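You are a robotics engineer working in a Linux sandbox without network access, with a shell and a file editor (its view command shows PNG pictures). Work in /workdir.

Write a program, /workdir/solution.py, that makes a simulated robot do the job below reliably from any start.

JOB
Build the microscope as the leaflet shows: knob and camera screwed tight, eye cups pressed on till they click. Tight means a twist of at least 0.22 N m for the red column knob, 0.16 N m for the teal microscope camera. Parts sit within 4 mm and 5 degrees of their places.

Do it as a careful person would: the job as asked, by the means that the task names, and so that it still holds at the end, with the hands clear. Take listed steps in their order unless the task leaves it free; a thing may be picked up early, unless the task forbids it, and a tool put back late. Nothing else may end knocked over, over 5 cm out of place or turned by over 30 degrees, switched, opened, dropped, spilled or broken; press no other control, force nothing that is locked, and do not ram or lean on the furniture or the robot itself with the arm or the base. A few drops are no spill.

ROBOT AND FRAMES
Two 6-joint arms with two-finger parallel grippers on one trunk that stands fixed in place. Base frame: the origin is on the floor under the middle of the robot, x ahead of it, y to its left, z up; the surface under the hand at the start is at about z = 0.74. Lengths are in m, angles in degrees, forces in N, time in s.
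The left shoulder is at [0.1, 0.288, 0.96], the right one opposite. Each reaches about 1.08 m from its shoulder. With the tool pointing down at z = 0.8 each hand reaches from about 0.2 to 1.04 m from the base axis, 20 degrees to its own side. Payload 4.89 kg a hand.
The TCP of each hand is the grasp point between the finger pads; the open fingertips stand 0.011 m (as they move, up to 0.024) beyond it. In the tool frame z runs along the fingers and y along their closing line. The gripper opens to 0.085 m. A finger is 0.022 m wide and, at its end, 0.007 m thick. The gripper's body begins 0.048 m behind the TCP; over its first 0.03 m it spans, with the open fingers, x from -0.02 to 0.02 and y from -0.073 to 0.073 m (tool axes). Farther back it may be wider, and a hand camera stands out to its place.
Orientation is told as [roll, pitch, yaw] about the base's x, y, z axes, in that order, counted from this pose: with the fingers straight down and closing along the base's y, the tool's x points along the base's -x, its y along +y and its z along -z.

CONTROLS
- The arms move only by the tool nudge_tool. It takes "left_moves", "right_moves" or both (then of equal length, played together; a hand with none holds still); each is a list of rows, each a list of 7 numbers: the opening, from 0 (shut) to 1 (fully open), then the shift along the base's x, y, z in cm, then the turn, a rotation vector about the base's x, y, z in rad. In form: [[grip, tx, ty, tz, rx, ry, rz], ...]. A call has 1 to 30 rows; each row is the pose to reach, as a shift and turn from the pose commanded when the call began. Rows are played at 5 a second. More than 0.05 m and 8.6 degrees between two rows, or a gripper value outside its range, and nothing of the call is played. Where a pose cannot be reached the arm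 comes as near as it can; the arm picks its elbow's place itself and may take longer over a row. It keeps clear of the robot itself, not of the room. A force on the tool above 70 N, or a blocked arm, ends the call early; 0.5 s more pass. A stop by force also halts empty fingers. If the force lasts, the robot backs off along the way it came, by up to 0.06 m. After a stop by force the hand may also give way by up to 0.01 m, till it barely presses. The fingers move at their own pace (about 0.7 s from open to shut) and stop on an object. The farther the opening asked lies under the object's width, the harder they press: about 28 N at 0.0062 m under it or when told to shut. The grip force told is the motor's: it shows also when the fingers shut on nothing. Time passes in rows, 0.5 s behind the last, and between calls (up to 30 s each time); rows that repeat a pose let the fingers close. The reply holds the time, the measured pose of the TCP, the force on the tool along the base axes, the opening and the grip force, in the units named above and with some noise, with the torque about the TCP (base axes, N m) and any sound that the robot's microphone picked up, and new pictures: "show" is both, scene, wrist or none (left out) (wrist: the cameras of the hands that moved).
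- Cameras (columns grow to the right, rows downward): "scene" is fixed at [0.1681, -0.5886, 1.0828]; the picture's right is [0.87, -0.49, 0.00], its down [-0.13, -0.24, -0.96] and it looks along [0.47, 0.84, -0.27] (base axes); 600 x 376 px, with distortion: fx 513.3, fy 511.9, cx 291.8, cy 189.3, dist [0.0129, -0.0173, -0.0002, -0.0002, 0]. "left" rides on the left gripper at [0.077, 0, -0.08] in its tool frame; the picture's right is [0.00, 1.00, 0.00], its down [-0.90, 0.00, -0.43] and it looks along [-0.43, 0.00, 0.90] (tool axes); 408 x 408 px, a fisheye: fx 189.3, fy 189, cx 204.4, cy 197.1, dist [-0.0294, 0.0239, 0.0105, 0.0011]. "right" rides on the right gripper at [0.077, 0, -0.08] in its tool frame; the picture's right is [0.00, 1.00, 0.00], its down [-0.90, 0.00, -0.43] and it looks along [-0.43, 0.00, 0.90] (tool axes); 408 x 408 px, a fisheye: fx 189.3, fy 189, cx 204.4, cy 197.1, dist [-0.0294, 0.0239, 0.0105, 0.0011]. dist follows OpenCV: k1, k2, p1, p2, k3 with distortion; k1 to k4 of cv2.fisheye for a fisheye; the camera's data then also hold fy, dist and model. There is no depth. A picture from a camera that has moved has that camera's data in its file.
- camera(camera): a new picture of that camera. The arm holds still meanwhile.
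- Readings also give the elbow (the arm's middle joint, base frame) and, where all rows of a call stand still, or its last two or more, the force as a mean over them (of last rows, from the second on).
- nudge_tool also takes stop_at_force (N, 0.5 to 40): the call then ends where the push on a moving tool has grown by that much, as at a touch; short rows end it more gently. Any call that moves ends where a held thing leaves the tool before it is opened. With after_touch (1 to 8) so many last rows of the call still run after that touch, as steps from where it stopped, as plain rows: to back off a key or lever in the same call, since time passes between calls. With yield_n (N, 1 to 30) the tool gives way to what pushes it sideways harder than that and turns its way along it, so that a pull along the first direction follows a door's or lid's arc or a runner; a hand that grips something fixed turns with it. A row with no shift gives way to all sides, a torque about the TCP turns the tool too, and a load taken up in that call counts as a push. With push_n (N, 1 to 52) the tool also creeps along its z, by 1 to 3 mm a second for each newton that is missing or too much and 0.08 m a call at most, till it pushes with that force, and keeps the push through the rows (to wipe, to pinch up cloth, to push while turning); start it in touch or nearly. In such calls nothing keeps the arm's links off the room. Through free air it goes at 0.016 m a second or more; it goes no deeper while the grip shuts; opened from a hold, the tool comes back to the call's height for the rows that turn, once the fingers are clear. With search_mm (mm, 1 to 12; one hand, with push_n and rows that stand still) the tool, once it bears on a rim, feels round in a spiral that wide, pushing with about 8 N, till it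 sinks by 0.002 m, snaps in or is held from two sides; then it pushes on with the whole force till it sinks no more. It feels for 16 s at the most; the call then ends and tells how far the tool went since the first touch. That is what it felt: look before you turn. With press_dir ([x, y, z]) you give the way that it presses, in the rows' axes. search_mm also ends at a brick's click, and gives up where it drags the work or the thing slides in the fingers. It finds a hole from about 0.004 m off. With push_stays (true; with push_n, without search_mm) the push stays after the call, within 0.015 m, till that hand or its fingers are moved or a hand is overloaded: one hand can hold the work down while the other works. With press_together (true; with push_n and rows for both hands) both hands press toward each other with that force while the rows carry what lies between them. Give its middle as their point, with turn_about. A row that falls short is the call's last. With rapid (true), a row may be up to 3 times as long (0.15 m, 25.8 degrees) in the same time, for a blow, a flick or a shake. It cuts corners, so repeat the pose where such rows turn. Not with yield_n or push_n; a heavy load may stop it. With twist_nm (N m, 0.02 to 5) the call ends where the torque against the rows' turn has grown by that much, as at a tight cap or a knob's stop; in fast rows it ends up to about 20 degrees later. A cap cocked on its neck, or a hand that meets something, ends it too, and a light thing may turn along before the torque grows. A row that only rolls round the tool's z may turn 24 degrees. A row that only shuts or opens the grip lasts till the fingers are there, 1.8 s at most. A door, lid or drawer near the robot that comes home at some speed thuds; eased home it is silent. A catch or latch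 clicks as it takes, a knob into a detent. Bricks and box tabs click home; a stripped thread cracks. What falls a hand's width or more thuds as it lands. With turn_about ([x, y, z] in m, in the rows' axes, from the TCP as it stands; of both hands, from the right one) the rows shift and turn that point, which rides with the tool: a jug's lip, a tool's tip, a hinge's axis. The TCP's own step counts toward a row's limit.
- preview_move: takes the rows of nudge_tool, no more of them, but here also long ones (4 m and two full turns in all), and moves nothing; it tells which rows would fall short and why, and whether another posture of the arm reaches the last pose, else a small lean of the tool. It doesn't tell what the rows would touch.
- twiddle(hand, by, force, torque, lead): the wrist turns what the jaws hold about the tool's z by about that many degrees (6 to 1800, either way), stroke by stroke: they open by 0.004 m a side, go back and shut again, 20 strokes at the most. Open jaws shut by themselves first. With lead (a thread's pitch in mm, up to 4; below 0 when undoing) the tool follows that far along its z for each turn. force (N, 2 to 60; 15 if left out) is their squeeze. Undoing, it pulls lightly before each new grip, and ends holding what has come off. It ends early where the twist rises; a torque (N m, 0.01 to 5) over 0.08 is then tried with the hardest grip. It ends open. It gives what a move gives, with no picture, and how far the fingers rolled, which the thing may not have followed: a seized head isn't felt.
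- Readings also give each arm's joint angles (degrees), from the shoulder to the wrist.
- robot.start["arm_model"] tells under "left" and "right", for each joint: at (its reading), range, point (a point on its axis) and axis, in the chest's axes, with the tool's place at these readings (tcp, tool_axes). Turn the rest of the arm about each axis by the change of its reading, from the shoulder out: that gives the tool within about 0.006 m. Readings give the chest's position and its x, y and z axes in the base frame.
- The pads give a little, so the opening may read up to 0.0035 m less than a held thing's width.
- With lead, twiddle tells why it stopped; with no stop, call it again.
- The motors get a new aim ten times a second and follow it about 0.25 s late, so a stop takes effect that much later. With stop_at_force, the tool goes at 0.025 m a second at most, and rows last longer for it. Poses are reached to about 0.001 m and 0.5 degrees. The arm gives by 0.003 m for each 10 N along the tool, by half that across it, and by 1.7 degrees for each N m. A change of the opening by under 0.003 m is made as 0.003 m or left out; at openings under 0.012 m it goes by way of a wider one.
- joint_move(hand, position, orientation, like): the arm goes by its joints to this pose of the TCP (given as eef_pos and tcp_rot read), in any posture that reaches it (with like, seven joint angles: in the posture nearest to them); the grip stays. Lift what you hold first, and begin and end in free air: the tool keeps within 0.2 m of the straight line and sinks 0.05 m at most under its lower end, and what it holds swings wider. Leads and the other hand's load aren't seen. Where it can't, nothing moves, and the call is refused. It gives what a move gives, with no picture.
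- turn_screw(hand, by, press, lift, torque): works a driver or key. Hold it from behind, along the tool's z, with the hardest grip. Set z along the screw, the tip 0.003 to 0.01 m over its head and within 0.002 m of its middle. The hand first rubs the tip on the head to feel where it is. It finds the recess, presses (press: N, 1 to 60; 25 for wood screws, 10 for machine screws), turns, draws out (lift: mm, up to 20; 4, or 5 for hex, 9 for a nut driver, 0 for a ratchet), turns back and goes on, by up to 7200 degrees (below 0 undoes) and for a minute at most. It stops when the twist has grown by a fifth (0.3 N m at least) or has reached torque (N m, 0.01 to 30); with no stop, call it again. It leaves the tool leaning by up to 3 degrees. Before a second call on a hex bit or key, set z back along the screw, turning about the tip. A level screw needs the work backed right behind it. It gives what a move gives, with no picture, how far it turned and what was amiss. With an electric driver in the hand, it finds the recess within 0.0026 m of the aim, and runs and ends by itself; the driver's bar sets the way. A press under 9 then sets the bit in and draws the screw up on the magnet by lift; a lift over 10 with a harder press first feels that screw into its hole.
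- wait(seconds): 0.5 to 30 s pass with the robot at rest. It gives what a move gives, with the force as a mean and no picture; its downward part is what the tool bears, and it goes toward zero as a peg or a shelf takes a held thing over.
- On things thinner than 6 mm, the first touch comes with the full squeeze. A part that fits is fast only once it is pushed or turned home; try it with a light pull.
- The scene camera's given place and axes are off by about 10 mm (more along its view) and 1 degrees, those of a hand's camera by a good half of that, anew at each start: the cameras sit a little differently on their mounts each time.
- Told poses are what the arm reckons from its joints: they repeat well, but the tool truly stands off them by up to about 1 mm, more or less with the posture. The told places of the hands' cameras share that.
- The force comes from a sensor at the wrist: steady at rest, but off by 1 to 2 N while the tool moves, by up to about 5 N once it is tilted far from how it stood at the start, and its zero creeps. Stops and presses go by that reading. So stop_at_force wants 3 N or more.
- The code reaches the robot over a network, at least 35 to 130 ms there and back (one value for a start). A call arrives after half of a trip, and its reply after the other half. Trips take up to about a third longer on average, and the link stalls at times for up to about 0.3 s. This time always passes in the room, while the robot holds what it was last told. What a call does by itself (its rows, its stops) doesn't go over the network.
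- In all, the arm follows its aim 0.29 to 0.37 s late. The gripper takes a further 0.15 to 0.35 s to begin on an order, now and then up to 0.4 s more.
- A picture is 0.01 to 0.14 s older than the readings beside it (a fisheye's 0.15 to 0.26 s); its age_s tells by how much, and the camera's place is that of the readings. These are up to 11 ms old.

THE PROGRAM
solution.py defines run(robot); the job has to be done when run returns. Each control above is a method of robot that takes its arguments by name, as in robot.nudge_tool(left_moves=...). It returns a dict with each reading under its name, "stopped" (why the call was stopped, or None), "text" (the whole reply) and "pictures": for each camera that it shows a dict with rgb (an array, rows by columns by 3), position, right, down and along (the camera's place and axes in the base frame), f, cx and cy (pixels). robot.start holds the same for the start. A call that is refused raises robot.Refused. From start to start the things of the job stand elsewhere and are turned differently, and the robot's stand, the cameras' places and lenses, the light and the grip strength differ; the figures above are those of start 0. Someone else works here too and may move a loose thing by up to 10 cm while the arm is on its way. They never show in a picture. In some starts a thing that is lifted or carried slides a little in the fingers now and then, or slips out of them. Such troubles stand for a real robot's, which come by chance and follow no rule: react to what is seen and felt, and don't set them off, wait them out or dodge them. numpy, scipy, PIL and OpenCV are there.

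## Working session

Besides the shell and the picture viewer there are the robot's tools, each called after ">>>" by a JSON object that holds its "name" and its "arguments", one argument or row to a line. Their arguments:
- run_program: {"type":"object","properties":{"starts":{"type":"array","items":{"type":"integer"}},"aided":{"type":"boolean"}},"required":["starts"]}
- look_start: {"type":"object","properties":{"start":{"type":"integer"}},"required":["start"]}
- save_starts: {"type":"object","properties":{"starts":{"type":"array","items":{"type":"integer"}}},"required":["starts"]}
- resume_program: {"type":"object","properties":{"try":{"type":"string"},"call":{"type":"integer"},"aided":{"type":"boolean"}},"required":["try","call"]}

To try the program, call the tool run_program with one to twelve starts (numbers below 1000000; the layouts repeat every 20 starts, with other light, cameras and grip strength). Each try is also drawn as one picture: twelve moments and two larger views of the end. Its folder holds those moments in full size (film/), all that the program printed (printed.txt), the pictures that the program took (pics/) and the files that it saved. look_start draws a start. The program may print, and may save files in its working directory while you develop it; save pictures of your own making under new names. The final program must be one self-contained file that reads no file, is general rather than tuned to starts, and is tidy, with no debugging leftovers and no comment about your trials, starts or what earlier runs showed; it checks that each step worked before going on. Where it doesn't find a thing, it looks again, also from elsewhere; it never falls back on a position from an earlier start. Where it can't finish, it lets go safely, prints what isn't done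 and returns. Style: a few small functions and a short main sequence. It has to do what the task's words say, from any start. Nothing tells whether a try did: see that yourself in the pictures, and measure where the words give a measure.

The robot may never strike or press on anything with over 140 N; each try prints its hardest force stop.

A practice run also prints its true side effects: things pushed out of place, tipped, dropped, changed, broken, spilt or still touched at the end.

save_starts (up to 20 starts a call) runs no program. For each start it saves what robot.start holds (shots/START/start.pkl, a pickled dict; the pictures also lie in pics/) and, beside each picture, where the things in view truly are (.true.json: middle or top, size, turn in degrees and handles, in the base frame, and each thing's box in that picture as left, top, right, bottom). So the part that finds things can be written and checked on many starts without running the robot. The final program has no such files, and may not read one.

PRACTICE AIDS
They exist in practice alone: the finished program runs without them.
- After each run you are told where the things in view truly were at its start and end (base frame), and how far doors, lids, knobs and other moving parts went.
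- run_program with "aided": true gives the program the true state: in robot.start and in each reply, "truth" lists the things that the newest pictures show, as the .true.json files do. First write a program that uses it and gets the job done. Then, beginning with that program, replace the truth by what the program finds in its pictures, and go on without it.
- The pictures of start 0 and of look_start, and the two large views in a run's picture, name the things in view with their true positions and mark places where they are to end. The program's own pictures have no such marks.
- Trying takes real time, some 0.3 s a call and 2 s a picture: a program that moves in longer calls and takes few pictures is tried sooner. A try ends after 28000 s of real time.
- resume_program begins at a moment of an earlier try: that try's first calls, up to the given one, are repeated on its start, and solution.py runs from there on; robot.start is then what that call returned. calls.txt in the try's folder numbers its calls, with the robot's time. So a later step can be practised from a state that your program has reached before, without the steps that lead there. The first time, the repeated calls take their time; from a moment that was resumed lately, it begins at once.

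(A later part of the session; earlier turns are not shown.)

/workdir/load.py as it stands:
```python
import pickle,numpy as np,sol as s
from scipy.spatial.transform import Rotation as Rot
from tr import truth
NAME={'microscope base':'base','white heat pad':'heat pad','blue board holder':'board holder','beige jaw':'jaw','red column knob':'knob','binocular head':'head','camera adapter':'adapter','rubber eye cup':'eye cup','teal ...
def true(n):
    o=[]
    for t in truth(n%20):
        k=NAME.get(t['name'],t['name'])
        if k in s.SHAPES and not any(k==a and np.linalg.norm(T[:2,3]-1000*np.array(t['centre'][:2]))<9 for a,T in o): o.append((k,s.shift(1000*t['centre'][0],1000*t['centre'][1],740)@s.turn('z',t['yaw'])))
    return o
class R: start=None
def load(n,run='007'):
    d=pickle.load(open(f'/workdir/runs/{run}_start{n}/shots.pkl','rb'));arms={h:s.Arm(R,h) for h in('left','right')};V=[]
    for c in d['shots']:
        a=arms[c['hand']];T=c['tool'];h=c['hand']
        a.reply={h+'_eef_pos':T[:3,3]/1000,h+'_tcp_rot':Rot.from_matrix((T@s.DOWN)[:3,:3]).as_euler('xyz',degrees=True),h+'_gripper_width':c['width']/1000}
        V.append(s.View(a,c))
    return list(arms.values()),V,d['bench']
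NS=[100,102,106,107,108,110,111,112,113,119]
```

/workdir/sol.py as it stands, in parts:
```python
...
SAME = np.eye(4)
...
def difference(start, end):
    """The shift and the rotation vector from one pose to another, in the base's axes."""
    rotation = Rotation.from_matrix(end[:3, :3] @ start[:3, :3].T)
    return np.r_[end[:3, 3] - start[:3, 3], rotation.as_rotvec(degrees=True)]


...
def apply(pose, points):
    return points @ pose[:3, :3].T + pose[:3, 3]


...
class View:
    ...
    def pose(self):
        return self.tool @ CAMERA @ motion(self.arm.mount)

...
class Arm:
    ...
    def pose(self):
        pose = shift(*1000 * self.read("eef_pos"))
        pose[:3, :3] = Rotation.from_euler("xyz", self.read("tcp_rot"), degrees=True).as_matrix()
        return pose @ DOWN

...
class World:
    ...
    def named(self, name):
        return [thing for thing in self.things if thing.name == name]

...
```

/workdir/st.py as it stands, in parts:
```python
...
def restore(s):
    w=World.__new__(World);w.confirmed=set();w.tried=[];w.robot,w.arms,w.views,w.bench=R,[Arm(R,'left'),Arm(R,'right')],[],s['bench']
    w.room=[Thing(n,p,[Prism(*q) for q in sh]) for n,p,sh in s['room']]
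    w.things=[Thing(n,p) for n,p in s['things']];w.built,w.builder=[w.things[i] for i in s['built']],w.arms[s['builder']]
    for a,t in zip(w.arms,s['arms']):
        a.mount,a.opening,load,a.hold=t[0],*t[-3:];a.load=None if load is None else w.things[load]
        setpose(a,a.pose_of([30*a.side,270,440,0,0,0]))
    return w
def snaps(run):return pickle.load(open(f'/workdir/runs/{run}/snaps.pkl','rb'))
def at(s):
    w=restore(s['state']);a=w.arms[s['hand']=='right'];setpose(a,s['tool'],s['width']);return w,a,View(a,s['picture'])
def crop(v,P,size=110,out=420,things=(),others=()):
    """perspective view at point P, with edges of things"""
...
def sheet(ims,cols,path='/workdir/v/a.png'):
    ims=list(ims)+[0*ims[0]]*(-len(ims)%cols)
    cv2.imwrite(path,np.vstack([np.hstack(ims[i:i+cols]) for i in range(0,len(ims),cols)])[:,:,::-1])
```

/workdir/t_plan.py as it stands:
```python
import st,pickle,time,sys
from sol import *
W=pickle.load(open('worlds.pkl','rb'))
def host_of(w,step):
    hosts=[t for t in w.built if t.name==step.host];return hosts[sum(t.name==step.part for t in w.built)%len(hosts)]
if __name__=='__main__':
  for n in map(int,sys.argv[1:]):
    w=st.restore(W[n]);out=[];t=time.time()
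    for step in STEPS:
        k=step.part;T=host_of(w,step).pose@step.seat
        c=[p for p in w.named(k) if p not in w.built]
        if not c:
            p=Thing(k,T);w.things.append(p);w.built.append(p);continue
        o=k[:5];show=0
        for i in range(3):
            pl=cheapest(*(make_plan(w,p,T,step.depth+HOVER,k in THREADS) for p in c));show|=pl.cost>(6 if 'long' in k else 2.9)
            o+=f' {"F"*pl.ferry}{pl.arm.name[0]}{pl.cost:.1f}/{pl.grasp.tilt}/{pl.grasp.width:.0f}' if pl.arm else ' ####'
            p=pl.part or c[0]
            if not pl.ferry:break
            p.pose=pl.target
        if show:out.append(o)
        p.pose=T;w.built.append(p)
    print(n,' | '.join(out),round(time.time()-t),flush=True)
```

```bash
cd /workdir && grep -H "TROUBLE\|HEARD\|STOPPED\|SLID\|NO SNAP\|MISSING\|again" runs/016_*/log.txt | sed 's/runs.016_start//; s/.log.txt//' | cut -c1-250
```

```text
102:  41  119.7 STOPPED stopped in row 3 (left hand): the held thing left the tool; the commanded pose is now the measured one 11.50
102:  41  119.7 TROUBLE the heat pad slipped out of the hand
102:  50  139.3 again heat pad [0.99 0.20] [857.88 79.21 740.00] 0.00 [10.06 -3.48 0.00 0.00 0.00 34.64]
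102:  76  199.3 search [1.30 -0.10 0.19 0.00 -0.00 -0.87] [0.40 -0.20 0.40 -0.12 -0.03 -0.02] the left tool went since the first touch: [-0.0005, 0.0004, -0.0073] | stopped in row 3 (left hand): it sank and bears again, or is held from two sides; the
102: 141  355.4 hold 0.23 89.27 [0.48 0.68] loose 0.83 318.38 [-0.22 0.75 3.72 0.13 2.93 0.17] 28.00 SLID
102: 200  481.8 STOPPED heard: thud | stopped in row 7 (left hand): the held thing left the tool; the commanded pose is now the measured one 0.00
102: 200  481.8 HEARD heard: thud | stopped in row 7 (left hand): the held thing left the tool; the commanded pose is now the measured one [-24.34 674.34 130.68 -19.89 -2.13 -5.32]
102: 200  481.8 TROUBLE the knob slipped out of the hand
102: 209  500.3 again knob [0.79 0.33] [787.21 -85.21 740.00] 0.00 [5.98 -21.52 0.00 0.00 0.00 -0.01]
102: 217  518.9 hold 0.51 41.64 [-0.64 -0.28] loose 0.82 61.50 [1.17 0.11 -2.08 0.07 -0.46 -0.00] 34.00 SLID
104: 314  725.1 HEARD heard: snap | stopped in row 13 (left hand): Fl [8.35 206.71 218.34 -29.76 -6.41 3.55]
104: 332  761.4 HEARD heard: snap | stopped in row 13 (left hand): Fl [19.54 178.84 190.10 -38.26 -10.55 10.61]
105: 125  308.5 hold 0.42 169.46 [0.09 0.07] loose 0.82 329.73 [0.32 0.25 -1.22 -0.12 -0.07 0.11] 28.00 SLID
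105: 164  392.6 TROUBLE something is not where it was
105: 173  412.6 again short spacer [0.65 0.25 0.16] [505.67 -21.16 740.00] 0.00 [-5.42 0.87 0.00 0.00 0.00 90.34]
105: 279  661.6 hold 0.41 263.71 [0.04 0.26] loose 0.54 344.76 [0.25 0.15 -0.81 0.41 -0.20 0.16] 56.00 SLID
105: 322  751.7 TROUBLE the eyepiece does not sit right
105: 361  882.4 HEARD heard: snap | stopped in row 12 (left hand): Fl [-4.93 206.98 217.92 -30.88 1.36 3.12]
105: 379  917.7 HEARD heard: snap | stopped in row 12 (left hand): Fl [5.69 248.33 281.23 -10.69 -1.92 -4.31]
109: 116  282.7 TROUBLE the hand did not get hold of the long spacer
109: 125  305.7 again long spacer [0.66 0.38 0.18] [470.56 87.91 740.00] 0.00 [74.12 -12.20 0.00 -0.00 -0.00 -178.02]
109: 170  423.2 search [-0.64 -0.50 -0.01 -0.40 0.00 -0.22] [-1.30 0.60 -2.30 0.03 0.02 0.02] the left tool went since the first touch: [0.0001, 0.0, -0.0002] | stopped in row 3 (left hand): it sank and bears again, or is held from two sides; the com
109: 340  815.6 HEARD heard: snap | stopped in row 14 (left hand): Fl [-11.52 261.53 245.67 -21.22 1.98 24.82]
109: 358  853.4 HEARD heard: snap | stopped in row 14 (left hand): Fl [-2.17 273.68 277.85 -10.88 0.67 1.94]
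114:  42  125.5 TROUBLE the hand did not get hold of the heat pad
114:  51  146.1 again heat pad [0.86 0.20] [601.89 -118.71 740.00] 0.00 [54.76 -72.68 0.00 0.00 0.00 2.72]
114:  59  170.1 hold 0.55 125.95 [1.12 -0.68] loose 0.98 221.00 [0.43 0.11 2.88 -0.12 -0.17 -0.16] 49.90 SLID
114: 108  274.3 STOPPED stopped in row 4 (left hand): the held thing left the tool; the commanded pose is now the measured one 0.00
114: 108  274.3 TROUBLE the jaw slipped out of the hand
114: 117  295.5 again jaw [0.63 0.24 0.45 0.20] [419.79 583.92 740.00] 0.00 [-1.23 -0.27 0.00 0.00 0.00 86.67]
114: 183  456.9 STOPPED stopped in row 5 (left hand): the held thing left the tool; the commanded pose is now the measured one 0.00
114: 183  456.9 TROUBLE the focus arm slipped out of the hand
114: 192  479.1 again focus arm [0.60 0.26 0.12 0.11 0.13] [617.04 540.26 740.00] 0.00 [-9.51 10.97 0.00 0.00 0.00 43.50]
114: 329  820.7 hold 0.50 81.82 [1.78 0.18] loose 0.66 110.71 [-0.37 0.23 2.75 -0.06 1.05 0.00] 29.50 SLID
114: 383  942.5 HEARD heard: snap | stopped in row 13 (left hand): Fl [-4.75 222.70 219.79 -29.93 2.22 3.86]
114: 390  956.4 STOPPED stopped in row 2 (left hand): the held thing left the tool; the commanded pose is now the measured one 31.90
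114: 401  980.5 HEARD heard: snap | stopped in row 13 (left hand): Fl [6.47 176.93 187.24 -39.87 -1.80 9.65]
115:  58  160.5 hold 0.37 166.75 [1.33 -0.71] loose 0.86 378.68 [0.30 0.12 3.89 0.14 -0.06 0.09] 50.10 SLID
115:  76  202.3 search [-0.27 -1.44 1.68 0.77 -0.22 -0.06] [2.20 0.50 0.70 -0.08 0.03 -0.04] the left tool went since the first touch: [-0.0017, 0.0001, 0.0] | stopped in row 3 (left hand): it sank and bears again, or is held from two sides; the comm
115:  80  234.8 search [-1.16 -1.58 1.99 1.18 0.38 -0.45] [1.30 -0.40 0.30 -0.06 0.02 -0.03] the left tool went since the first touch: [-0.0003, 0.001, 0.0003] | stopped in row 3 (left hand): it sank and bears again, or is held from two sides; the co
115: 163  425.1 TROUBLE the hand did not get hold of the short spacer
115: 172  445.6 again short spacer [0.60 0.29 0.17] [666.47 -35.02 740.00] 0.00 [-26.91 -64.30 0.00 0.00 0.00 87.58]
115: 180  466.6 hold 0.60 98.94 [0.74 -0.01] loose 0.77 130.78 [-0.07 -0.11 0.93 -0.03 -0.68 0.11] 36.00 SLID
115: 276  694.8 STOPPED stopped in row 4 (left hand): the held thing left the tool; the commanded pose is now the measured one 0.00
115: 276  694.8 TROUBLE the head slipped out of the hand
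115: 285  714.7 again head [0.42 0.09 0.09 0.12 0.09 0.10 0.10 0.16 0.12] [943.57 -48.39 740.00] 0.00 [30.56 11.45 0.00 0.00 0.00 -55.09]
115: 315  802.6 TROUBLE something is not where it was
115: 324  823.0 again eyepiece [0.37 0.09 0.26] [891.05 291.59 740.00] 0.00 [3.08 -1.33 0.00 0.00 0.00 45.00]
115: 354  887.2 HEARD heard: snap | stopped in row 14 (left hand): Fl [-3.03 365.59 217.46 -30.80 -0.04 -0.23]
115: 381  942.4 HEARD heard: snap | stopped in row 13 (left hand): Fl [4.96 352.35 219.82 -29.96 -3.99 -6.72]
116:  58  164.7 hold 0.32 142.25 [0.51 -0.85] loose 0.88 380.96 [0.07 0.31 4.49 0.04 -0.26 -0.19] 50.10 SLID
116:  92  243.1 MISSING eyepiece 0.02
116: 101  265.5 again eyepiece [0.15 0.37 0.28] [853.08 150.03 754.60] 89.17 [-4.27 69.75 14.60 -81.91 44.07 49.59]
116: 141  360.1 hold 0.25 172.62 [0.82 0.15] loose 0.81 522.53 [1.47 0.54 0.62 0.19 -4.30 -0.05] 43.90 SLID
116: 259  682.9 hold 0.40 235.37 [0.55 0.67] loose 0.62 376.52 [0.46 0.66 0.10 0.18 -2.13 -0.51] 30.00 SLID
116: 288  802.6 hold 0.37 65.62 [0.48 -0.10] loose 0.50 89.19 [-1.15 0.24 1.03 0.07 2.88 -0.58] 29.30 SLID
116: 323  874.7 HEARD heard: snap | stopped in row 14 (left hand): Fl [-0.85 390.89 219.59 -30.17 -1.33 -1.94]
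117:  55  152.1 hold 0.58 205.35 [0.04 0.25] loose 0.89 316.23 [-0.66 1.10 1.39 0.15 2.91 -0.03] 39.20 SLID
117: 107  268.9 hold 0.70 113.23 [-0.30 0.82] loose 0.94 153.03 [-2.91 1.10 2.32 0.22 6.95 -0.36] 36.00 SLID
117: 118  308.5 MISSING ring light 0.06
117: 127  328.7 again ring light [0.47 0.39 0.08 0.07 0.08] [716.14 505.11 740.00] 0.00 [-50.68 -18.38 0.00 0.00 0.00 -2.02]
117: 247  598.5 STOPPED stopped in row 4 (left hand): the held thing left the tool; the commanded pose is now the measured one 45.60
117: 247  598.5 TROUBLE the zoom body slipped out of the hand
117: 256  618.4 again zoom body [0.53 0.14 0.16 0.15 0.11 0.13 0.11 0.24] [555.91 327.86 740.00] 0.00 [5.02 -3.00 0.00 0.00 0.00 34.26]
117: 262  642.9 STOPPED stopped in row 4 (left hand): the held thing left the tool; the commanded pose is now the measured one 45.10
117: 262  642.9 TROUBLE the zoom body slipped out of the hand
117: 271  662.7 again zoom body [0.55 0.13 0.16 0.14 0.12 0.13 0.11 0.22] [557.89 328.66 740.00] 0.00 [1.37 0.46 0.00 0.00 0.00 36.87]
117: 294  728.4 hold 0.47 148.31 [0.06 -0.25] loose 0.73 237.00 [0.03 1.69 0.49 0.15 -0.73 0.21] 56.00 SLID
117: 349  857.3 STOPPED stopped in row 2 (left hand): the held thing left the tool; the commanded pose is now the measured one 32.00
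117: 349  857.3 TROUBLE the eye cup slipped out of the hand
117: 358  876.2 again eye cup [0.06 0.16] [564.70 -204.27 756.77] 85.75 [-85.16 -118.40 16.77 -66.99 -64.80 69.82]
117: 367  898.1 again eye cup [0.07 0.21] [705.39 -237.77 757.05] 93.97 [55.54 -151.90 17.05 -72.06 -72.48 67.73]
117: 376  920.9 again eye cup [0.15 0.21] [690.72 -241.71 757.09] 85.02 [40.87 -155.84 17.09 -65.57 65.79 -72.02]
117: 402  986.7 again eye cup [0.08 0.30] [1036.34 -281.02 756.87] 90.13 [386.49 -195.15 16.87 -53.98 -89.22 89.02]
117: 403 1002.3 HEARD heard: thud, thud, thud, thud [-24.73 769.08 113.63 -9.83 -1.29 -5.09]
117: 407 1009.6 STOPPED stopped in row 2 (left hand): the held thing left the tool; the commanded pose is now the measured one 30.40
117: 410 1016.1 hold 0.57 77.11 [-0.39 0.32] loose 0.81 117.14 [-2.66 -0.27 3.58 -0.12 -1.26 0.04] 32.00 SLID
117: 418 1032.4 HEARD heard: snap | stopped in row 15 (left hand): Fl [-7.31 361.47 185.01 -39.72 2.88 2.63]
```

```bash
cd /workdir && sed -n '/==== eye cup/,$p' runs/016_start117/log.txt | cut -c1-230 | head -42; sed -n '340,352p;400,412p' runs/016_start117/calls.txt | cut -c1-200; cat st.py
```

```text
 342  842.8 CHECKPOINT ==== eye cup
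 342  842.8 plan 0.04 left eye cup [0.00 0.00 27.36 0.00 0.00 0.00] 33.80  0.00 30.82
 344  848.0 rival 97.01 97.01 [-0.00 -0.00 0.00 0.00 0.00 30.00]
 344  848.0 before grasp 0.81 [-0.16 0.45 0.00 0.00 0.00 0.00]
 347  854.8 gripped None 32.00 [1.10] [-1.50 0.20 0.20 -0.04 -0.20 0.02] [0.31 -0.25 0.56 0.14 0.04 -0.10]
 349  857.3 STOPPED stopped in row 2 (left hand): the held thing left the tool; the commanded pose is now the measured one 32.00
 349  857.3 TROUBLE the eye cup slipped out of the hand
 349  857.3 CHECKPOINT ==== eye cup
 358  876.2 again eye cup [0.06 0.16] [564.70 -204.27 756.77] 85.75 [-85.16 -118.40 16.77 -66.99 -64.80 69.82]
 367  898.1 again eye cup [0.07 0.21] [705.39 -237.77 757.05] 93.97 [55.54 -151.90 17.05 -72.06 -72.48 67.73]
 376  920.9 again eye cup [0.15 0.21] [690.72 -241.71 757.09] 85.02 [40.87 -155.84 17.09 -65.57 65.79 -72.02]
 402  986.7 again eye cup [0.08 0.30] [1036.34 -281.02 756.87] 90.13 [386.49 -195.15 16.87 -53.98 -89.22 89.02]
 402  986.7 plan 1.47 left eye cup [-3.01 0.00 28.91 0.00 -10.00 0.00] 33.80  0.00 30.82
 403 1002.3 HEARD heard: thud, thud, thud, thud [-24.73 769.08 113.63 -9.83 -1.29 -5.09]
 404 1002.3 rival 90.86 94.43 [0.00 0.05 0.00 0.00 0.00 29.99]
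 404 1002.3 before grasp 0.79 [-0.02 0.72 0.00 0.00 0.00 0.01]
 407 1009.6 STOPPED stopped in row 2 (left hand): the held thing left the tool; the commanded pose is now the measured one 30.40
 407 1009.6 gripped None 30.40 [0.10] [-0.40 0.40 -0.60 -0.08 -0.04 0.01] [0.28 0.03 0.01 -0.16 0.32 -0.04]
 410 1016.1 hold 0.57 77.11 [-0.39 0.32] loose 0.81 117.14 [-2.66 -0.27 3.58 -0.12 -1.26 0.04] 32.00 SLID
 410 1016.1 stack 0.59 [-0.29 -0.08 0.18 -0.03 -0.00 -0.05]
 410 1016.1 host 0.54 [-0.34 0.22 0.18 -0.03 -0.00 -0.05]
 413 1022.5 lower -1 at [-0.01 -0.02 -0.66 -0.18 0.06 0.26] [-1.50 0.40 0.60 -0.12 0.00 -0.08] 
 418 1032.4 HEARD heard: snap | stopped in row 15 (left hand): Fl [-7.31 361.47 185.01 -39.72 2.88 2.63]
 418 1032.4 press 20 [1.03 -0.89 -3.63] [-4.70 1.00 2.70 -0.15 0.00 -0.10]
 420 1034.3 on seat 1 0.75 [0.04 -1.12 -1.21 1.16 0.85 -0.00]
 420 1034.3 released 0.65 [-0.27 -1.25 -0.02 0.09 0.02 -0.00]
 420 1034.3 CHECKPOINT ==== eye cup
 420 1034.3 Traceback (most recent call last):
  File "solution.py", line 1523, in dev_run
    body(_R, world)
    ~~~~^^^^^^^^^^^
  File "solution.py", line 1537, in body
    build(world, step)
    ~~~~~^^^^^^^^^^^^^
  File "solution.py", line 1428, in build
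    plan = choose(world, step, host.pose @ step.seat)
  File "solution.py", line 1388, in choose
    raise Defeat(f"the {step.part} is out of reach")
<run_path>.Defeat: the eye cup is out of reach

340 840.8 s nudge_tool
341 842.8 s nudge_tool
342 842.8 s camera
343 848.0 s nudge_tool
344 848.1 s camera
345 849.7 s nudge_tool
346 853.3 s nudge_tool
347 854.8 s nudge_tool
348 856.3 s nudge_tool
349 857.3 s nudge_tool
350 859.3 s nudge_tool
351 859.3 s camera
352 863.5 s nudge_tool
400 982.5 s camera
401 986.7 s nudge_tool
402 986.7 s camera
403 1002.3 s nudge_tool
404 1002.3 s camera
405 1003.7 s nudge_tool
406 1007.2 s nudge_tool
407 1009.6 s nudge_tool
408 1011.1 s nudge_tool
409 1016.1 s nudge_tool
410 1016.2 s camera
411 1018.0 s nudge_tool
412 1019.6 s nudge_tool
"""helpers: world from a snap or a state file"""
import pickle,numpy as np,sys
import sol as S
from sol import *
from scipy.spatial.transform import Rotation as Rot
np.set_printoptions(precision=2,suppress=True,linewidth=170)
class R: start={}
def setpose(a,T,width=85):
    h=a.name;a.reply=dict(a.reply);a.reply.update({h+'_eef_pos':T[:3,3]/1000,h+'_tcp_rot':Rot.from_matrix((T@DOWN)[:3,:3]).as_euler('xyz',degrees=True),h+'_gripper_width':width/1000})
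def restore(s):
    w=World.__new__(World);w.confirmed=set();w.tried=[];w.robot,w.arms,w.views,w.bench=R,[Arm(R,'left'),Arm(R,'right')],[],s['bench']
    w.room=[Thing(n,p,[Prism(*q) for q in sh]) for n,p,sh in s['room']]
    w.things=[Thing(n,p) for n,p in s['things']];w.built,w.builder=[w.things[i] for i in s['built']],w.arms[s['builder']]
    for a,t in zip(w.arms,s['arms']):
        a.mount,a.opening,load,a.hold=t[0],*t[-3:];a.load=None if load is None else w.things[load]
        setpose(a,a.pose_of([30*a.side,270,440,0,0,0]))
    return w
def snaps(run):return pickle.load(open(f'/workdir/runs/{run}/snaps.pkl','rb'))
def at(s):
    w=restore(s['state']);a=w.arms[s['hand']=='right'];setpose(a,s['tool'],s['width']);return w,a,View(a,s['picture'])
def crop(v,P,size=110,out=420,things=(),others=()):
    """perspective view at point P, with edges of things"""
    T=v.pose;z=P-T[:3,3];d=norm(z);z=z/d;x=np.cross(T[:3,1],z);x/=norm(x);y=np.cross(z,x)
    u=(np.arange(out)-out/2+.5)*size/out;G=P+u[None,:,None]*x+u[:,None,None]*y
    im=sample(v.rgb,v.project(G),cv2.INTER_CUBIC);im=(255*(im/255.)**.7).astype(np.uint8)
    for t in things:
        pts,_=edges(t.shape,apply(inv(t.pose),T[:3,3]),1.5);W=apply(t.pose,pts);seen=np.ones(len(W),bool)
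        for o in {t,*others}:seen&=~hidden(o,T[:3,3],W,-.4)
        Q=W[seen]-T[:3,3];Q=np.c_[Q@x,Q@y]/(Q@z)[:,None]*d*out/size+out/2-.5
        for q in Q:cv2.circle(im,(int(round(q[0])),int(round(q[1]))),0,(255,255,0),1)
    return im
def sheet(ims,cols,path='/workdir/v/a.png'):
    ims=list(ims)+[0*ims[0]]*(-len(ims)%cols)
    cv2.imwrite(path,np.vstack([np.hstack(ims[i:i+cols]) for i in range(0,len(ims),cols)])[:,:,::-1])
```

```bash
cd /workdir && sed -n '/==== eye cup/,/==== adapter/p' runs/016_start114/log.txt | cut -c1-230; sed -n '384,394p' runs/016_start114/calls.txt | cut -c1-200
```

```text
 367  906.3 CHECKPOINT ==== eye cup
 367  906.3 plan 0.04 left eye cup [0.00 0.00 27.36 0.00 0.00 0.00] 33.80  0.00 30.14
 369  912.4 rival 88.11 89.16 [-0.01 0.02 0.00 0.00 0.00 15.00]
 369  912.4 before grasp 0.76 [-0.12 0.27 0.00 0.00 0.00 0.00]
 372  919.3 gripped None 31.90 [1.60] [0.60 -0.40 1.70 0.08 0.09 0.01] [-0.16 -0.15 -0.64 0.12 -0.34 -0.09]
 375  926.2 hold 0.81 109.34 [0.27 0.53] loose 0.78 111.18 [-0.49 0.54 1.24 0.24 -0.64 0.00] 33.60 
 375  926.2 stack 0.60 [0.24 -0.06 -0.14 0.07 0.00 0.12]
 375  926.2 host 0.64 [0.26 0.20 -0.14 0.07 0.00 0.12]
 378  932.6 lower -1 at [0.29 -0.23 0.77 0.19 -0.26 -0.01] [-1.10 -0.10 3.10 0.04 0.14 0.05] 
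 383  942.5 HEARD heard: snap | stopped in row 13 (left hand): Fl [-4.75 222.70 219.79 -29.93 2.22 3.86]
 383  942.5 press 20 [0.71 -0.47 -3.16] [0.70 0.20 -0.40 -0.01 0.01 0.01]
 385  944.3 on seat 1 0.79 [-0.00 0.10 -1.30 0.38 -0.00 -0.00]
 385  944.3 released 0.82 [-0.41 0.04 -0.05 0.03 -0.01 -0.00]
 385  944.3 CHECKPOINT ==== eye cup
 385  944.3 plan 1.02 left eye cup [-3.01 0.00 28.91 0.00 -10.00 0.00] 33.80  0.00 30.00
 387  949.2 rival 100.51 99.38 [0.00 -0.03 0.00 0.00 0.00 14.99]
 387  949.2 before grasp 0.86 [-0.14 -0.11 0.00 0.00 0.00 0.00]
 390  956.4 STOPPED stopped in row 2 (left hand): the held thing left the tool; the commanded pose is now the measured one 31.90
 390  956.4 gripped None 31.90 [0.00] [0.50 0.30 0.10 -0.02 0.07 0.02] [0.72 -0.12 -0.19 0.05 0.19 -0.09]
 393  963.8 hold 0.59 77.71 [0.18 0.04] loose 0.63 79.67 [-0.30 0.22 1.29 -0.25 -1.53 0.03] 32.90 
 393  963.8 stack 0.65 [0.01 -0.02 -0.01 0.04 -0.01 0.07]
 393  963.8 host 0.49 [-0.02 -0.22 -0.01 0.04 -0.01 0.07]
 396  970.3 lower -1 at [0.50 0.01 1.06 0.01 0.02 -0.21] [-1.60 0.90 3.50 0.05 0.11 0.05] 
 401  980.5 HEARD heard: snap | stopped in row 13 (left hand): Fl [6.47 176.93 187.24 -39.87 -1.80 9.65]
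 401  980.5 press 20 [1.07 0.50 -1.44] [-0.50 1.00 1.50 -0.05 0.05 -0.03]
 403  982.6 on seat 1 0.81 [-0.37 0.09 0.48 -0.13 0.15 -0.00]
 403  982.6 released 0.79 [-0.05 0.15 -0.03 -0.01 0.04 0.00]
 403  982.6 CHECKPOINT ==== adapter
384 944.3 s nudge_tool
385 944.4 s camera
386 949.2 s nudge_tool
387 949.4 s camera
388 950.8 s nudge_tool
389 954.4 s nudge_tool
390 956.4 s nudge_tool
391 958.0 s nudge_tool
392 963.8 s nudge_tool
393 963.9 s camera
394 965.9 s nudge_tool
```

```bash
cd /workdir && cat src/m1b_parts.py && cat > t_v.py <<'E'
from st import *
run=sys.argv[1];ims=[]
for a in sys.argv[2:]:
    n,name,*sz=a.split(':');sz=float(sz[0]) if sz else 110
    for s in snaps(run):
        if s['n']==int(n):
            w,arm,v=at(s)
            t=arm.load if name=='load' else min(w.named(name.replace('_',' ')),key=lambda t:norm(t.pose[:3,3]-arm.pose[:3,3]))
            P=apply(t.pose,t.points.mean(0))
            ims+=[crop(v,P,sz,300),crop(v,P,sz,300,[t])]
            print(n,s['tag'],[(e['name'],e['centre'],e.get('tilt')) for e in s['truth'] or [] if name.split('_')[-1] in e['name']])
sheet(ims,4)
E
python t_v.py 016_start102 195:knob:70 211:knob:70 217:knob:90
```

```text
# ---------------------------------------------------------------- the parts, each with z = 0 at its foot

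def pair(make):
    return [make(1), make(-1)]


def side_knobs(diameter, y, z, inner, outer):
    return pair(lambda s: Prism(disc(diameter), inner, outer, "black", at=shift(0, y, z) @ turn("y", 90 * s), bevel=0.5))


def tube_mouth(side):
    return shift(31 * side, -28.6, 52.7) @ turn("x", 30)


SHAPES = {
    "base": [Prism(rect(170.2, 220.2, 14.7), 0, 18, "grey", bevel=1), Prism(rect(49.5, 49.5, 2, 0, 75), 18, 48, "grey"),
             Prism(rect(24.6, 24.6, 0.5, 0, 75), 48, 187.6, "metal"), Prism(disc(5.7, 0, 75), 187.6, 200, "metal"),
             *pair(lambda s: Prism(disc(5.4, 50 * s, -35), 18, 35, "metal"))],
    "heat pad": [Prism(rect(119.7, 49.9, 3.5), 0, 8, "white", pair(lambda s: disc(6.2, 50 * s)))],
    "board holder": [Prism(rect(119.4, 49.7, 3), 0, 11.8, "blue",
                           pair(lambda s: disc(6.4, 50 * s)) + pair(lambda s: rect(16.7, 40.8, 0, 28 * s)))],
    "jaw": [Prism(rect(15.5, 39.7), 0, 19, "beige"), Prism(rect(9.9, 39.7), 19, 24.8, "beige")],
    "long spacer": [Prism(rect(35.8, 35.8, 3), 0, 40, "black", [rect(25.7, 25.7)])],
    "short spacer": [Prism(rect(35.8, 35.8, 3), 0, 22, "black", [rect(25.7, 25.7)])],
    "ring light": [Prism(rect(39.6, 39.6, 3, 0, 63), 0, 27.8, "black", [rect(25.4, 25.4, 0, 0, 63)]),
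                   Prism(disc(72, 0, -47), 0, 11.3, "black", [disc(46.2, 0, -47)]),
                   Prism(rect(28.2, 64, 0, 0, 17), 0, 9, "black"), Prism(disc(8, 0, 14.7), 9, 9.1, "red")],
    "focus arm": [Prism(rect(55.8, 164, 4), 0, 18, "white", [rect(44.7, 48.7, 0, 0, -50), rect(25.5, 25.5, 0, 0, 60)]),
                  Prism(rect(44, 73.8, 4, 0, 45), 18, 50, "white", [rect(25.5, 25.5, 0, 0, 60)]),
                  *side_knobs(28.6, 26, 34, 22, 36.3)],
    "knob": [Prism(disc(33.5), 0, 16.5, "red", bevel=0.5)],
    "zoom body": [Prism(rect(52, 56, 3), 33, 74.3, "white", bevel=0.7), Prism(rect(35.8, 39.7), 74.3, 84, "metal"),
                  Prism(rect(43.6, 47.6), 14.3, 33, "black"), Prism(disc(36.3), 0, 14.3, "black"),
                  *side_knobs(24.6, 0, 54.3, 26, 34.6), *pair(lambda s: Prism(disc(14, 9 * s), 84, 84.1, "glass"))],
    "head": [Prism(rect(55.7, 63.9, 3, 0, 7.2), 0, 28.5, "white"),
             Prism(disc(29.6, 0, 23.3), 28.5, 52, "black", [disc(25, 0, 23.3)]),
             *pair(lambda s: Prism(disc(29.6), -23.7, 0, "black", [disc(25)], tube_mouth(s))),
             *pair(lambda s: Prism(disc(34), -36, -23.7, "white", (), tube_mouth(s)))],
    "eyepiece": [Prism(disc(22.4), 0, 20, "metal"), Prism(disc(29.7), 20, 39.5, "black"),
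                 Prism(disc(25.8), 39.5, 48.5, "black"), Prism(disc(18), 48.5, 48.6, "glass")],
    "eye cup": [Prism(disc(33.8), 0, 14.8, "black", [disc(27.4)])],
    "adapter": [Prism(disc(22.5), 0, 20.5, "metal"), Prism(disc(30.3), 20.5, 37.3, "metal"),
                Prism(disc(22.7), 37.3, 43, "metal"), Prism(disc(15.6), 43, 43.1, "glass")],
    "camera": [Prism(rect(37.5, 37.5, 2), 6, 38, "teal", bevel=0.6), Prism(disc(31), 0, 6, "black")],
    "socket": [Prism(rect(14.5, 5), 38, 38.1, "black")],
    "leaflet": [Prism(rect(421, 190), 0, 2, "white"),
                Prism(rect(421, 2), 0, 335, "white", at=shift(0, -94) @ turn("x", -28.6))],
    "power supply": [Prism(rect(106, 180, 3), 0, 138, "slate")],
}
195 pre [('red column knob', [0.83, -0.148, 0.748], 0)]
211 pre [('red column knob', [0.787, -0.085, 0.748], 180)]
217 hover [('red column knob', [0.793, 0.242, 0.965], 178)]
```

View /workdir/v/a.png

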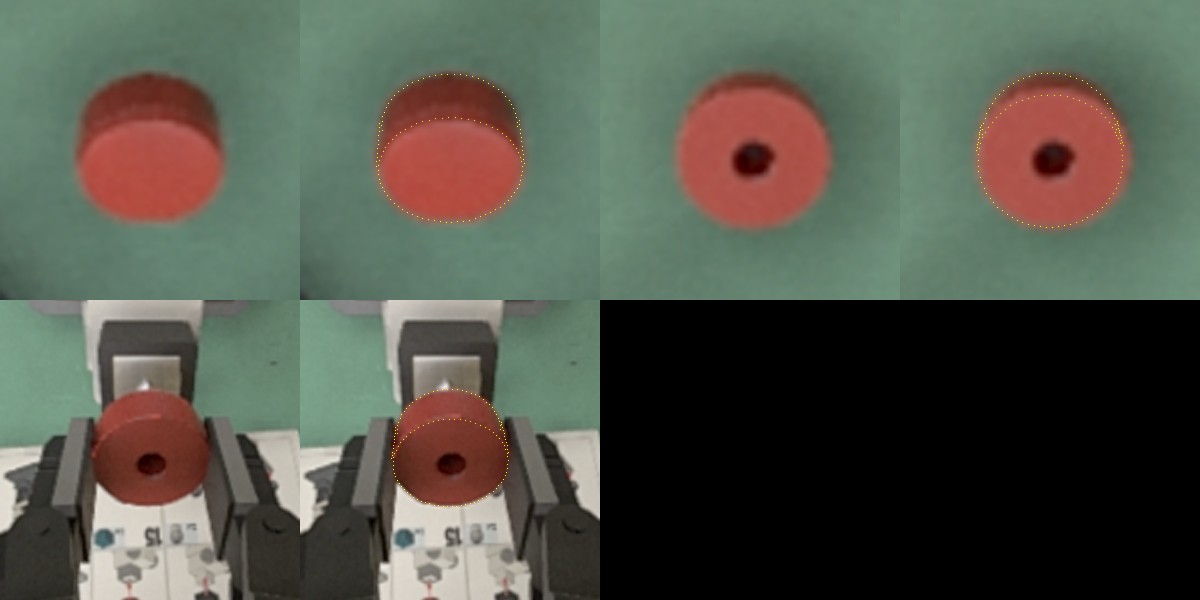

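```bash
cd /workdir && grep -n "found\|plan \|again\|MISSING\|before grasp\|rival" runs/016_start116/log.txt | cut -c1-200 | awk 'NR<20 || NR>26' | head -90
```

```text
1:  26   55.1 found base 0.44 [757.25 297.16 740.00 -0.00 -0.00 -94.76]
2:  26   55.1 found heat pad 0.67 [922.05 100.18 740.00 0.00 0.00 86.42]
3:  26   55.1 found focus arm 0.58 [829.84 459.79 740.00 -0.00 -0.00 -101.63]
4:  26   55.1 found ring light 0.59 [778.24 592.03 740.00 0.00 0.00 -87.21]
5:  26   55.1 found zoom body 0.60 [761.93 132.65 740.00 0.00 0.00 124.31]
6:  26   55.1 found head 0.42 [914.67 -65.83 740.00 -0.00 -0.00 -155.33]
7:  26   55.1 found board holder 0.71 [647.65 473.48 740.00 0.00 0.00 157.77]
8:  26   55.1 found knob 0.79 [581.17 112.21 740.00 0.00 0.00 0.00]
9:  26   55.1 found camera 0.57 [664.41 -27.04 740.00 0.00 0.00 7.02]
10:  26   55.1 found jaw 0.50 [614.86 613.62 740.00 0.00 0.00 87.32]
11:  26   55.1 found jaw 0.43 [741.08 665.63 740.00 0.00 0.00 126.95]
12:  26   55.1 found long spacer 0.54 [934.93 285.50 740.00 0.00 0.00 84.94]
13:  26   55.1 found eyepiece 0.49 [631.22 55.21 740.00 0.00 0.00 -0.00]
14:  26   55.1 found eyepiece 0.41 [858.26 80.53 740.00 0.00 0.00 0.00]
15:  26   55.1 found short spacer 0.64 [800.11 -69.86 740.00 0.00 0.00 69.26]
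16:  26   55.1 found adapter 0.46 [643.88 148.49 740.00 0.00 0.00 0.00]
17:  26   55.1 found eye cup 0.48 [739.22 18.85 740.00 0.00 0.00 -0.00]
18:  26   55.1 found eye cup 0.16 [1077.08 -209.31 740.00 0.00 0.00 0.00]
21:  35   98.5 plan 8.34 left heat pad [22.62 0.00 24.18 0.00 10.00 0.00] 50  0.00 0.00
43:  66  184.3 before grasp 0.88 [0.13 0.09 0.00 0.00 0.00 -0.50]
52:  78  207.8 plan 3.94 left jaw [8.32 0.00 39.61 0.00 30.00 0.00] 40  0.00 0.30
53:  80  217.1 rival 76.18 75.47 [-0.05 -0.24 0.00 0.00 0.00 178.35]
54:  80  217.1 before grasp 0.73 [0.74 0.52 0.00 0.00 0.00 1.61]
62:  92  243.1 MISSING eyepiece 0.02
64: 101  265.5 again eyepiece [0.15 0.37 0.28] [853.08 150.03 754.60] 89.17 [-4.27 69.75 14.60 -81.91 44.07 49.59]
65: 101  265.5 plan 6.73 left long spacer [-11.01 0.00 44.79 0.00 -40.00 0.00] 36  0.00 0.00
66: 103  271.8 rival 73.15 117.55 [0.72 5.77 0.00 0.00 0.00 88.48]
67: 103  271.8 before grasp 0.92 [0.71 -0.04 0.00 0.00 0.00 0.28]
76: 117  306.1 plan 4.34 left ring light [-0.00 11.89 27.68 15.69 -15.69 89.00] 28.20  0.00 0.00
77: 119  314.0 rival 52.41 299.25 [22.94 3.99 0.00 -0.00 -0.00 -166.87]
78: 119  314.0 before grasp 0.74 [0.13 0.09 0.00 0.00 0.00 0.03]
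87: 133  343.6 plan 0.03 left focus arm [0.00 56.00 48.08 0.00 0.00 90.00] 44  0.00 0.00
88: 135  347.7 rival 180.61 352.96 [-13.11 2.69 0.00 0.00 0.00 0.04]
89: 135  347.7 before grasp 0.70 [0.29 0.15 0.00 0.00 0.00 0.01]
98: 148  374.7 plan 1.48 left short spacer [0.00 0.00 28.12 0.00 0.00 0.00] 36  0.00 0.00
99: 150  379.6 rival 118.71 118.74 [0.01 -0.05 0.00 0.00 0.00 89.64]
100: 150  379.6 before grasp 0.84 [0.13 0.53 0.00 0.00 0.00 -0.40]
108: 162  405.8 plan 0.00 left knob [0.00 0.00 26.38 0.00 0.00 0.00] 33.60  0.00 0.00
109: 164  409.9 rival 60.00 61.00 [0.08 -0.08 0.00 0.00 0.00 15.00]
110: 164  409.9 before grasp 0.85 [0.08 -0.47 0.00 0.00 0.00 -0.00]
128: 231  566.7 plan 0.40 left zoom body [0.00 0.00 69.92 0.00 0.00 0.00] 56  0.00 0.36
129: 233  574.5 rival 202.95 204.47 [-0.01 -0.00 0.00 0.00 0.00 179.93]
130: 233  574.5 before grasp 0.75 [0.42 -0.46 0.00 0.00 0.00 0.07]
145: 251  657.0 plan 6.05 left head [4.43 15.63 58.03 31.29 -18.07 116.78] 30  0.00 0.15
146: 253  669.7 rival 302.31 304.37 [0.00 -0.00 0.00 0.00 0.00 0.00]
147: 253  669.7 before grasp 0.65 [-0.17 1.05 0.00 0.00 0.00 0.72]
156: 265  693.9 plan 0.00 left eyepiece [0.00 0.00 46.71 0.00 0.00 0.00] 30  0.00 29.98
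157: 267  725.4 rival 92.21 93.46 [0.02 0.00 0.00 0.00 0.00 15.00]
158: 267  725.4 before grasp 0.63 [0.31 1.09 0.00 0.00 0.00 0.00]
167: 279  750.5 plan 19.25 left eyepiece [-16.14 0.00 33.32 0.00 -75.00 0.00] 30 FERRY 89.17 0.00
168: 281  786.7 before grasp 0.56 [0.15 -0.01 0.00 0.00 0.00 1.36]
172: 293  810.6 rival 60.33 107.58 [12.62 -4.42 0.00 0.00 0.00 15.00]
175: 293  810.6 plan 0.00 left eyepiece [0.00 0.00 46.71 0.00 0.00 0.00] 30  0.00 29.98
176: 295  815.6 rival 96.27 95.71 [0.03 -0.01 0.00 0.00 0.00 15.00]
177: 295  815.6 before grasp 0.65 [-1.06 0.86 0.00 0.00 0.00 0.00]
186: 307  841.0 plan 0.04 left eye cup [0.00 0.00 27.36 0.00 0.00 0.00] 33.80  0.00 30.07
187: 309  846.8 rival 92.22 92.45 [0.03 -0.02 0.00 0.00 0.00 15.00]
188: 309  846.8 before grasp 0.78 [0.03 0.56 0.00 0.00 0.00 0.00]
207:    plan = choose(world, step, host.pose @ step.seat)
```

```bash
cd /workdir && cat t_why.py; python - <<'E'
from st import *
for s in snaps('016_start116'):
    if s['tag'] in('missing','again') or s['n']>300:
        print(s['n'],s['tag'],[(e['name'][-8:],e['centre'],e.get('tilt')) for e in s['truth'] or [] if 'eye' in e['name']])
E
```

```text
"""python t_why.py LAYOUT PART: what blocks each grasp at the source"""
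import st,pickle,sys
from sol import *
from t_plan import W,host_of
w=st.restore(W[int(sys.argv[1])])
for step in STEPS:
    T=host_of(w,step).pose@step.seat;c=[p for p in w.named(step.part) if p not in w.built]
    if step.part.startswith(sys.argv[2]):break
    p=c[0] if c else Thing(step.part,T);p.pose=T;w.built.append(p)
p=c[0];print(apply(inv(w.bench),p.pose[:3,3]),difference(w.bench,p.pose)[5],difference(SAME,w.bench),len(holds(w,p,T,shift(z=step.depth+HOVER))))
out=[]
for a in w.arms:
  for g in grasps(p.name,False):
    for P in twins(p.name,p.pose):
        if strain(a,P,g,LIFT)<np.inf:
            tool=P@g.tool;B=np.vstack([a.body(t,g.ajar) for t in (tool,tool@shift(z=-BACK),LIFT@tool)]);n=len(B)//3
            d=min(((D:=distance(t.shape,apply(inv(t.pose),B[:,:3]))-B[:,3]).min(),t.name,int(D.argmin()%n),int(D.argmin()//n),B[D.argmin(),3]) for t in w.things+w.room[1:] if t is not p)
            out.append((round(d[0],1),*d[1:],a.name,g.tilt,g.width,a.posture(tool).round()))
for o in sorted(out,key=lambda o:-o[0])[:6]:print(*o)
92 missing [('eyepiece', [0.852, 0.174, 0.755], 90), ('eyepiece', [0.63, 0.055, 0.764], 0), (' eye cup', [0.556, -0.023, 0.747], 0)]
101 again [('eyepiece', [0.852, 0.174, 0.755], 90), ('eyepiece', [0.63, 0.055, 0.764], 0), (' eye cup', [0.556, -0.023, 0.747], 0)]
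101 again [('eyepiece', [0.852, 0.174, 0.755], 90), ('eyepiece', [0.63, 0.055, 0.764], 0), (' eye cup', [0.556, -0.023, 0.747], 0)]
101 again [('eyepiece', [0.852, 0.174, 0.755], 90), ('eyepiece', [0.63, 0.055, 0.764], 0), (' eye cup', [0.556, -0.023, 0.747], 0)]
101 again [('eyepiece', [0.852, 0.174, 0.755], 90), ('eyepiece', [0.63, 0.055, 0.764], 0), (' eye cup', [0.556, -0.023, 0.747], 0)]
301 hover [('eyepiece', [0.67, 0.333, 1.003], 30), ('eyepiece', [0.684, 0.27, 0.972], 30), (' eye cup', [0.556, -0.023, 0.747], 0)]
307 post [('eyepiece', [0.687, 0.331, 0.972], 30), ('eyepiece', [0.684, 0.27, 0.972], 30), (' eye cup', [0.556, -0.023, 0.747], 0)]
309 pre [('eyepiece', [0.687, 0.331, 0.972], 30), ('eyepiece', [0.684, 0.27, 0.972], 30), (' eye cup', [0.556, -0.023, 0.747], 0)]
315 hover [('eyepiece', [0.687, 0.331, 0.972], 30), ('eyepiece', [0.684, 0.27, 0.972], 30), (' eye cup', [0.556, -0.023, 0.747], 0)]
325 post [('eyepiece', [0.687, 0.331, 0.972], 30), ('eyepiece', [0.684, 0.27, 0.972], 30), (' eye cup', [0.556, -0.023, 0.747], 0)]
```

```bash
cd /workdir && sed -n '19,42p' runs/016_start116/log.txt | cut -c1-220; python - <<'E'
from st import *
for s in snaps('016_start116'):
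    if s['n']<95:
        print(s['n'],s['tag'],[(e['name'][-8:],e['centre'],e.get('tilt')) for e in s['truth'] or [] if 'eyepiece' in e['name'] or 'pad' in e['name']])
w=restore(s['state']);print(apply(inv(w.bench),np.array([556,-23,740.])),difference(SAME,w.bench))
E
cat t_find.py
```

```text
  35   98.5 adjust 0.76 [-0.97 6.56 -1.98 -0.12 -0.72 0.03]
  35   98.5 CHECKPOINT ==== heat pad
  35   98.5 plan 8.34 left heat pad [22.62 0.00 24.18 0.00 10.00 0.00] 50  0.00 0.00
  38  118.8 rival 144.00 144.00 [-0.00 -0.00 0.00 0.00 0.00 -0.00]
  38  118.8 before grasp 0.97 [0.21 0.11 0.00 0.00 0.00 -0.14]
  41  126.4 gripped None 50.10 [29.60] [0.00 1.20 1.50 -0.11 0.00 0.02] [0.11 -0.23 -0.12 0.02 0.29 0.03]
  44  132.9 hold 0.98 201.00 [-0.25 0.42] loose 0.97 202.00 [-0.18 0.45 -0.26 -0.24 -0.03 -0.23] 50.10 
  44  132.9 stack 0.55 [0.08 -0.95 0.00 0.00 0.00 0.06]
  47  141.2 lower -3 at [0.04 -0.46 0.21 -0.30 -0.10 0.14] [1.90 1.20 6.00 -0.13 0.06 -0.04] 
  50  145.0 on seat 1 1.00 [-0.19 -0.63 0.81 0.02 -0.06 0.06]
  50  145.0 released 1.00 [-0.18 -0.66 0.14 0.01 -0.07 0.07]
  50  145.0 CHECKPOINT ==== board holder
  50  145.0 plan 0.39 left board holder [0.00 0.00 23.09 0.00 0.00 0.00] 50  0.00 0.00
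  52  150.7 rival 247.96 248.00 [-0.00 -0.00 0.00 0.00 0.00 180.00]
  52  150.7 before grasp 0.82 [0.21 0.33 0.00 0.00 0.00 -0.21]
  55  157.8 gripped None 50.10 [29.40] [-0.10 -0.40 0.80 0.11 0.10 0.03] [0.03 0.19 -0.61 0.00 0.00 -0.43]
  58  164.7 hold 0.32 142.25 [0.51 -0.85] loose 0.88 380.96 [0.07 0.31 4.49 0.04 -0.26 -0.19] 50.10 SLID
  58  164.7 stack 0.61 [-0.22 0.42 0.00 0.00 0.00 0.06]
  61  171.2 lower -3 at [0.22 -0.19 -0.19 -0.03 -0.16 0.11] [-1.50 0.60 4.60 0.11 0.05 -0.03] 
  64  175.5 on seat 1 0.72 [-0.45 -0.29 1.33 0.23 0.05 0.18]
  64  175.5 released 0.79 [0.05 -0.37 0.05 0.00 -0.14 0.22]
  64  175.5 CHECKPOINT ==== jaw
  64  175.5 plan 3.45 left jaw [-5.69 0.00 39.54 0.00 -20.00 0.00] 40  0.00 0.30
  66  184.3 rival 90.19 90.17 [-0.01 0.01 0.00 0.00 0.00 0.09]
38 pre [('heat pad', [0.922, 0.1, 0.744], 0), ('eyepiece', [0.858, 0.081, 0.764], 0), ('eyepiece', [0.63, 0.055, 0.764], 0)]
44 hover [('heat pad', [0.722, 0.3, 0.795], 0), ('eyepiece', [0.852, 0.174, 0.755], 90), ('eyepiece', [0.63, 0.055, 0.764], 0)]
50 post [('heat pad', [0.722, 0.3, 0.762], 0), ('eyepiece', [0.852, 0.174, 0.755], 90), ('eyepiece', [0.63, 0.055, 0.764], 0)]
52 pre [('heat pad', [0.722, 0.3, 0.762], 0), ('eyepiece', [0.852, 0.174, 0.755], 90), ('eyepiece', [0.63, 0.055, 0.764], 0)]
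58 hover [('heat pad', [0.722, 0.3, 0.762], 0), ('eyepiece', [0.852, 0.174, 0.755], 90), ('eyepiece', [0.63, 0.055, 0.764], 0)]
64 post [('heat pad', [0.722, 0.3, 0.762], 0), ('eyepiece', [0.852, 0.174, 0.755], 90), ('eyepiece', [0.63, 0.055, 0.764], 0)]
66 pre [('heat pad', [0.722, 0.3, 0.762], 0), ('eyepiece', [0.852, 0.174, 0.755], 90), ('eyepiece', [0.63, 0.055, 0.764], 0)]
72 hover [('heat pad', [0.722, 0.3, 0.762], 0), ('eyepiece', [0.852, 0.174, 0.755], 90), ('eyepiece', [0.63, 0.055, 0.764], 0)]
78 post [('heat pad', [0.722, 0.3, 0.762], 0), ('eyepiece', [0.852, 0.174, 0.755], 90), ('eyepiece', [0.63, 0.055, 0.764], 0)]
80 pre [('heat pad', [0.722, 0.3, 0.762], 0), ('eyepiece', [0.852, 0.174, 0.755], 90), ('eyepiece', [0.63, 0.055, 0.764], 0)]
86 hover [('heat pad', [0.722, 0.3, 0.762], 0), ('eyepiece', [0.852, 0.174, 0.755], 90), ('eyepiece', [0.63, 0.055, 0.764], 0)]
92 post [('heat pad', [0.722, 0.3, 0.762], 0), ('eyepiece', [0.852, 0.174, 0.755], 90), ('eyepiece', [0.63, 0.055, 0.764], 0)]
92 missing [('heat pad', [0.722, 0.3, 0.762], 0), ('eyepiece', [0.852, 0.174, 0.755], 90), ('eyepiece', [0.63, 0.055, 0.764], 0)]
[   8. -763.    0.] [548. 740. 740.   0.   0.   0.]
"""survey finder on saved views: python t_find.py RUN..."""
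import st,pickle,sys,time,glob
from sol import *
from load import true
def views_of(run):
    f=min(glob.glob(f'runs/{run}/state_*.pkl'),key=lambda f:int(f.split('_')[-1][:-4]));w=st.restore(pickle.load(open(f,'rb')));V=[]
    for c in pickle.load(open(f'runs/{run}/views.pkl','rb')):
        a=w.arms[c['hand']=='right'];st.setpose(a,c['tool'],c['width']);V.append(View(a,c))
    return w,V
if __name__=='__main__':
  for run in sys.argv[1:]:
    w,V=views_of(run);t=time.time();V=V[:14]
    C=Chart(V,w.bench@shift(0,-1040),640,1040);F=w.things[:2];out=[]
    for k in SEARCH_ORDER:
        m,P=C.find(k,F);F=F+[Thing(k,P)]
        d=min((difference(P,q.pose) for q in w.named(k)),key=lambda d:norm(d[:2]));p=period_of(k,SAME)
        out.append(f'{k[:4]} {m*100:.0f}'+(f' !!{norm(d[:2]):.0f}/{d[5]:.0f}' if norm(d[:2])>3 or p>15 and abs((d[5]+p/2)%p-p/2)>8 else ''))
    print(run,'|'.join(out),round(time.time()-t),flush=True)
```

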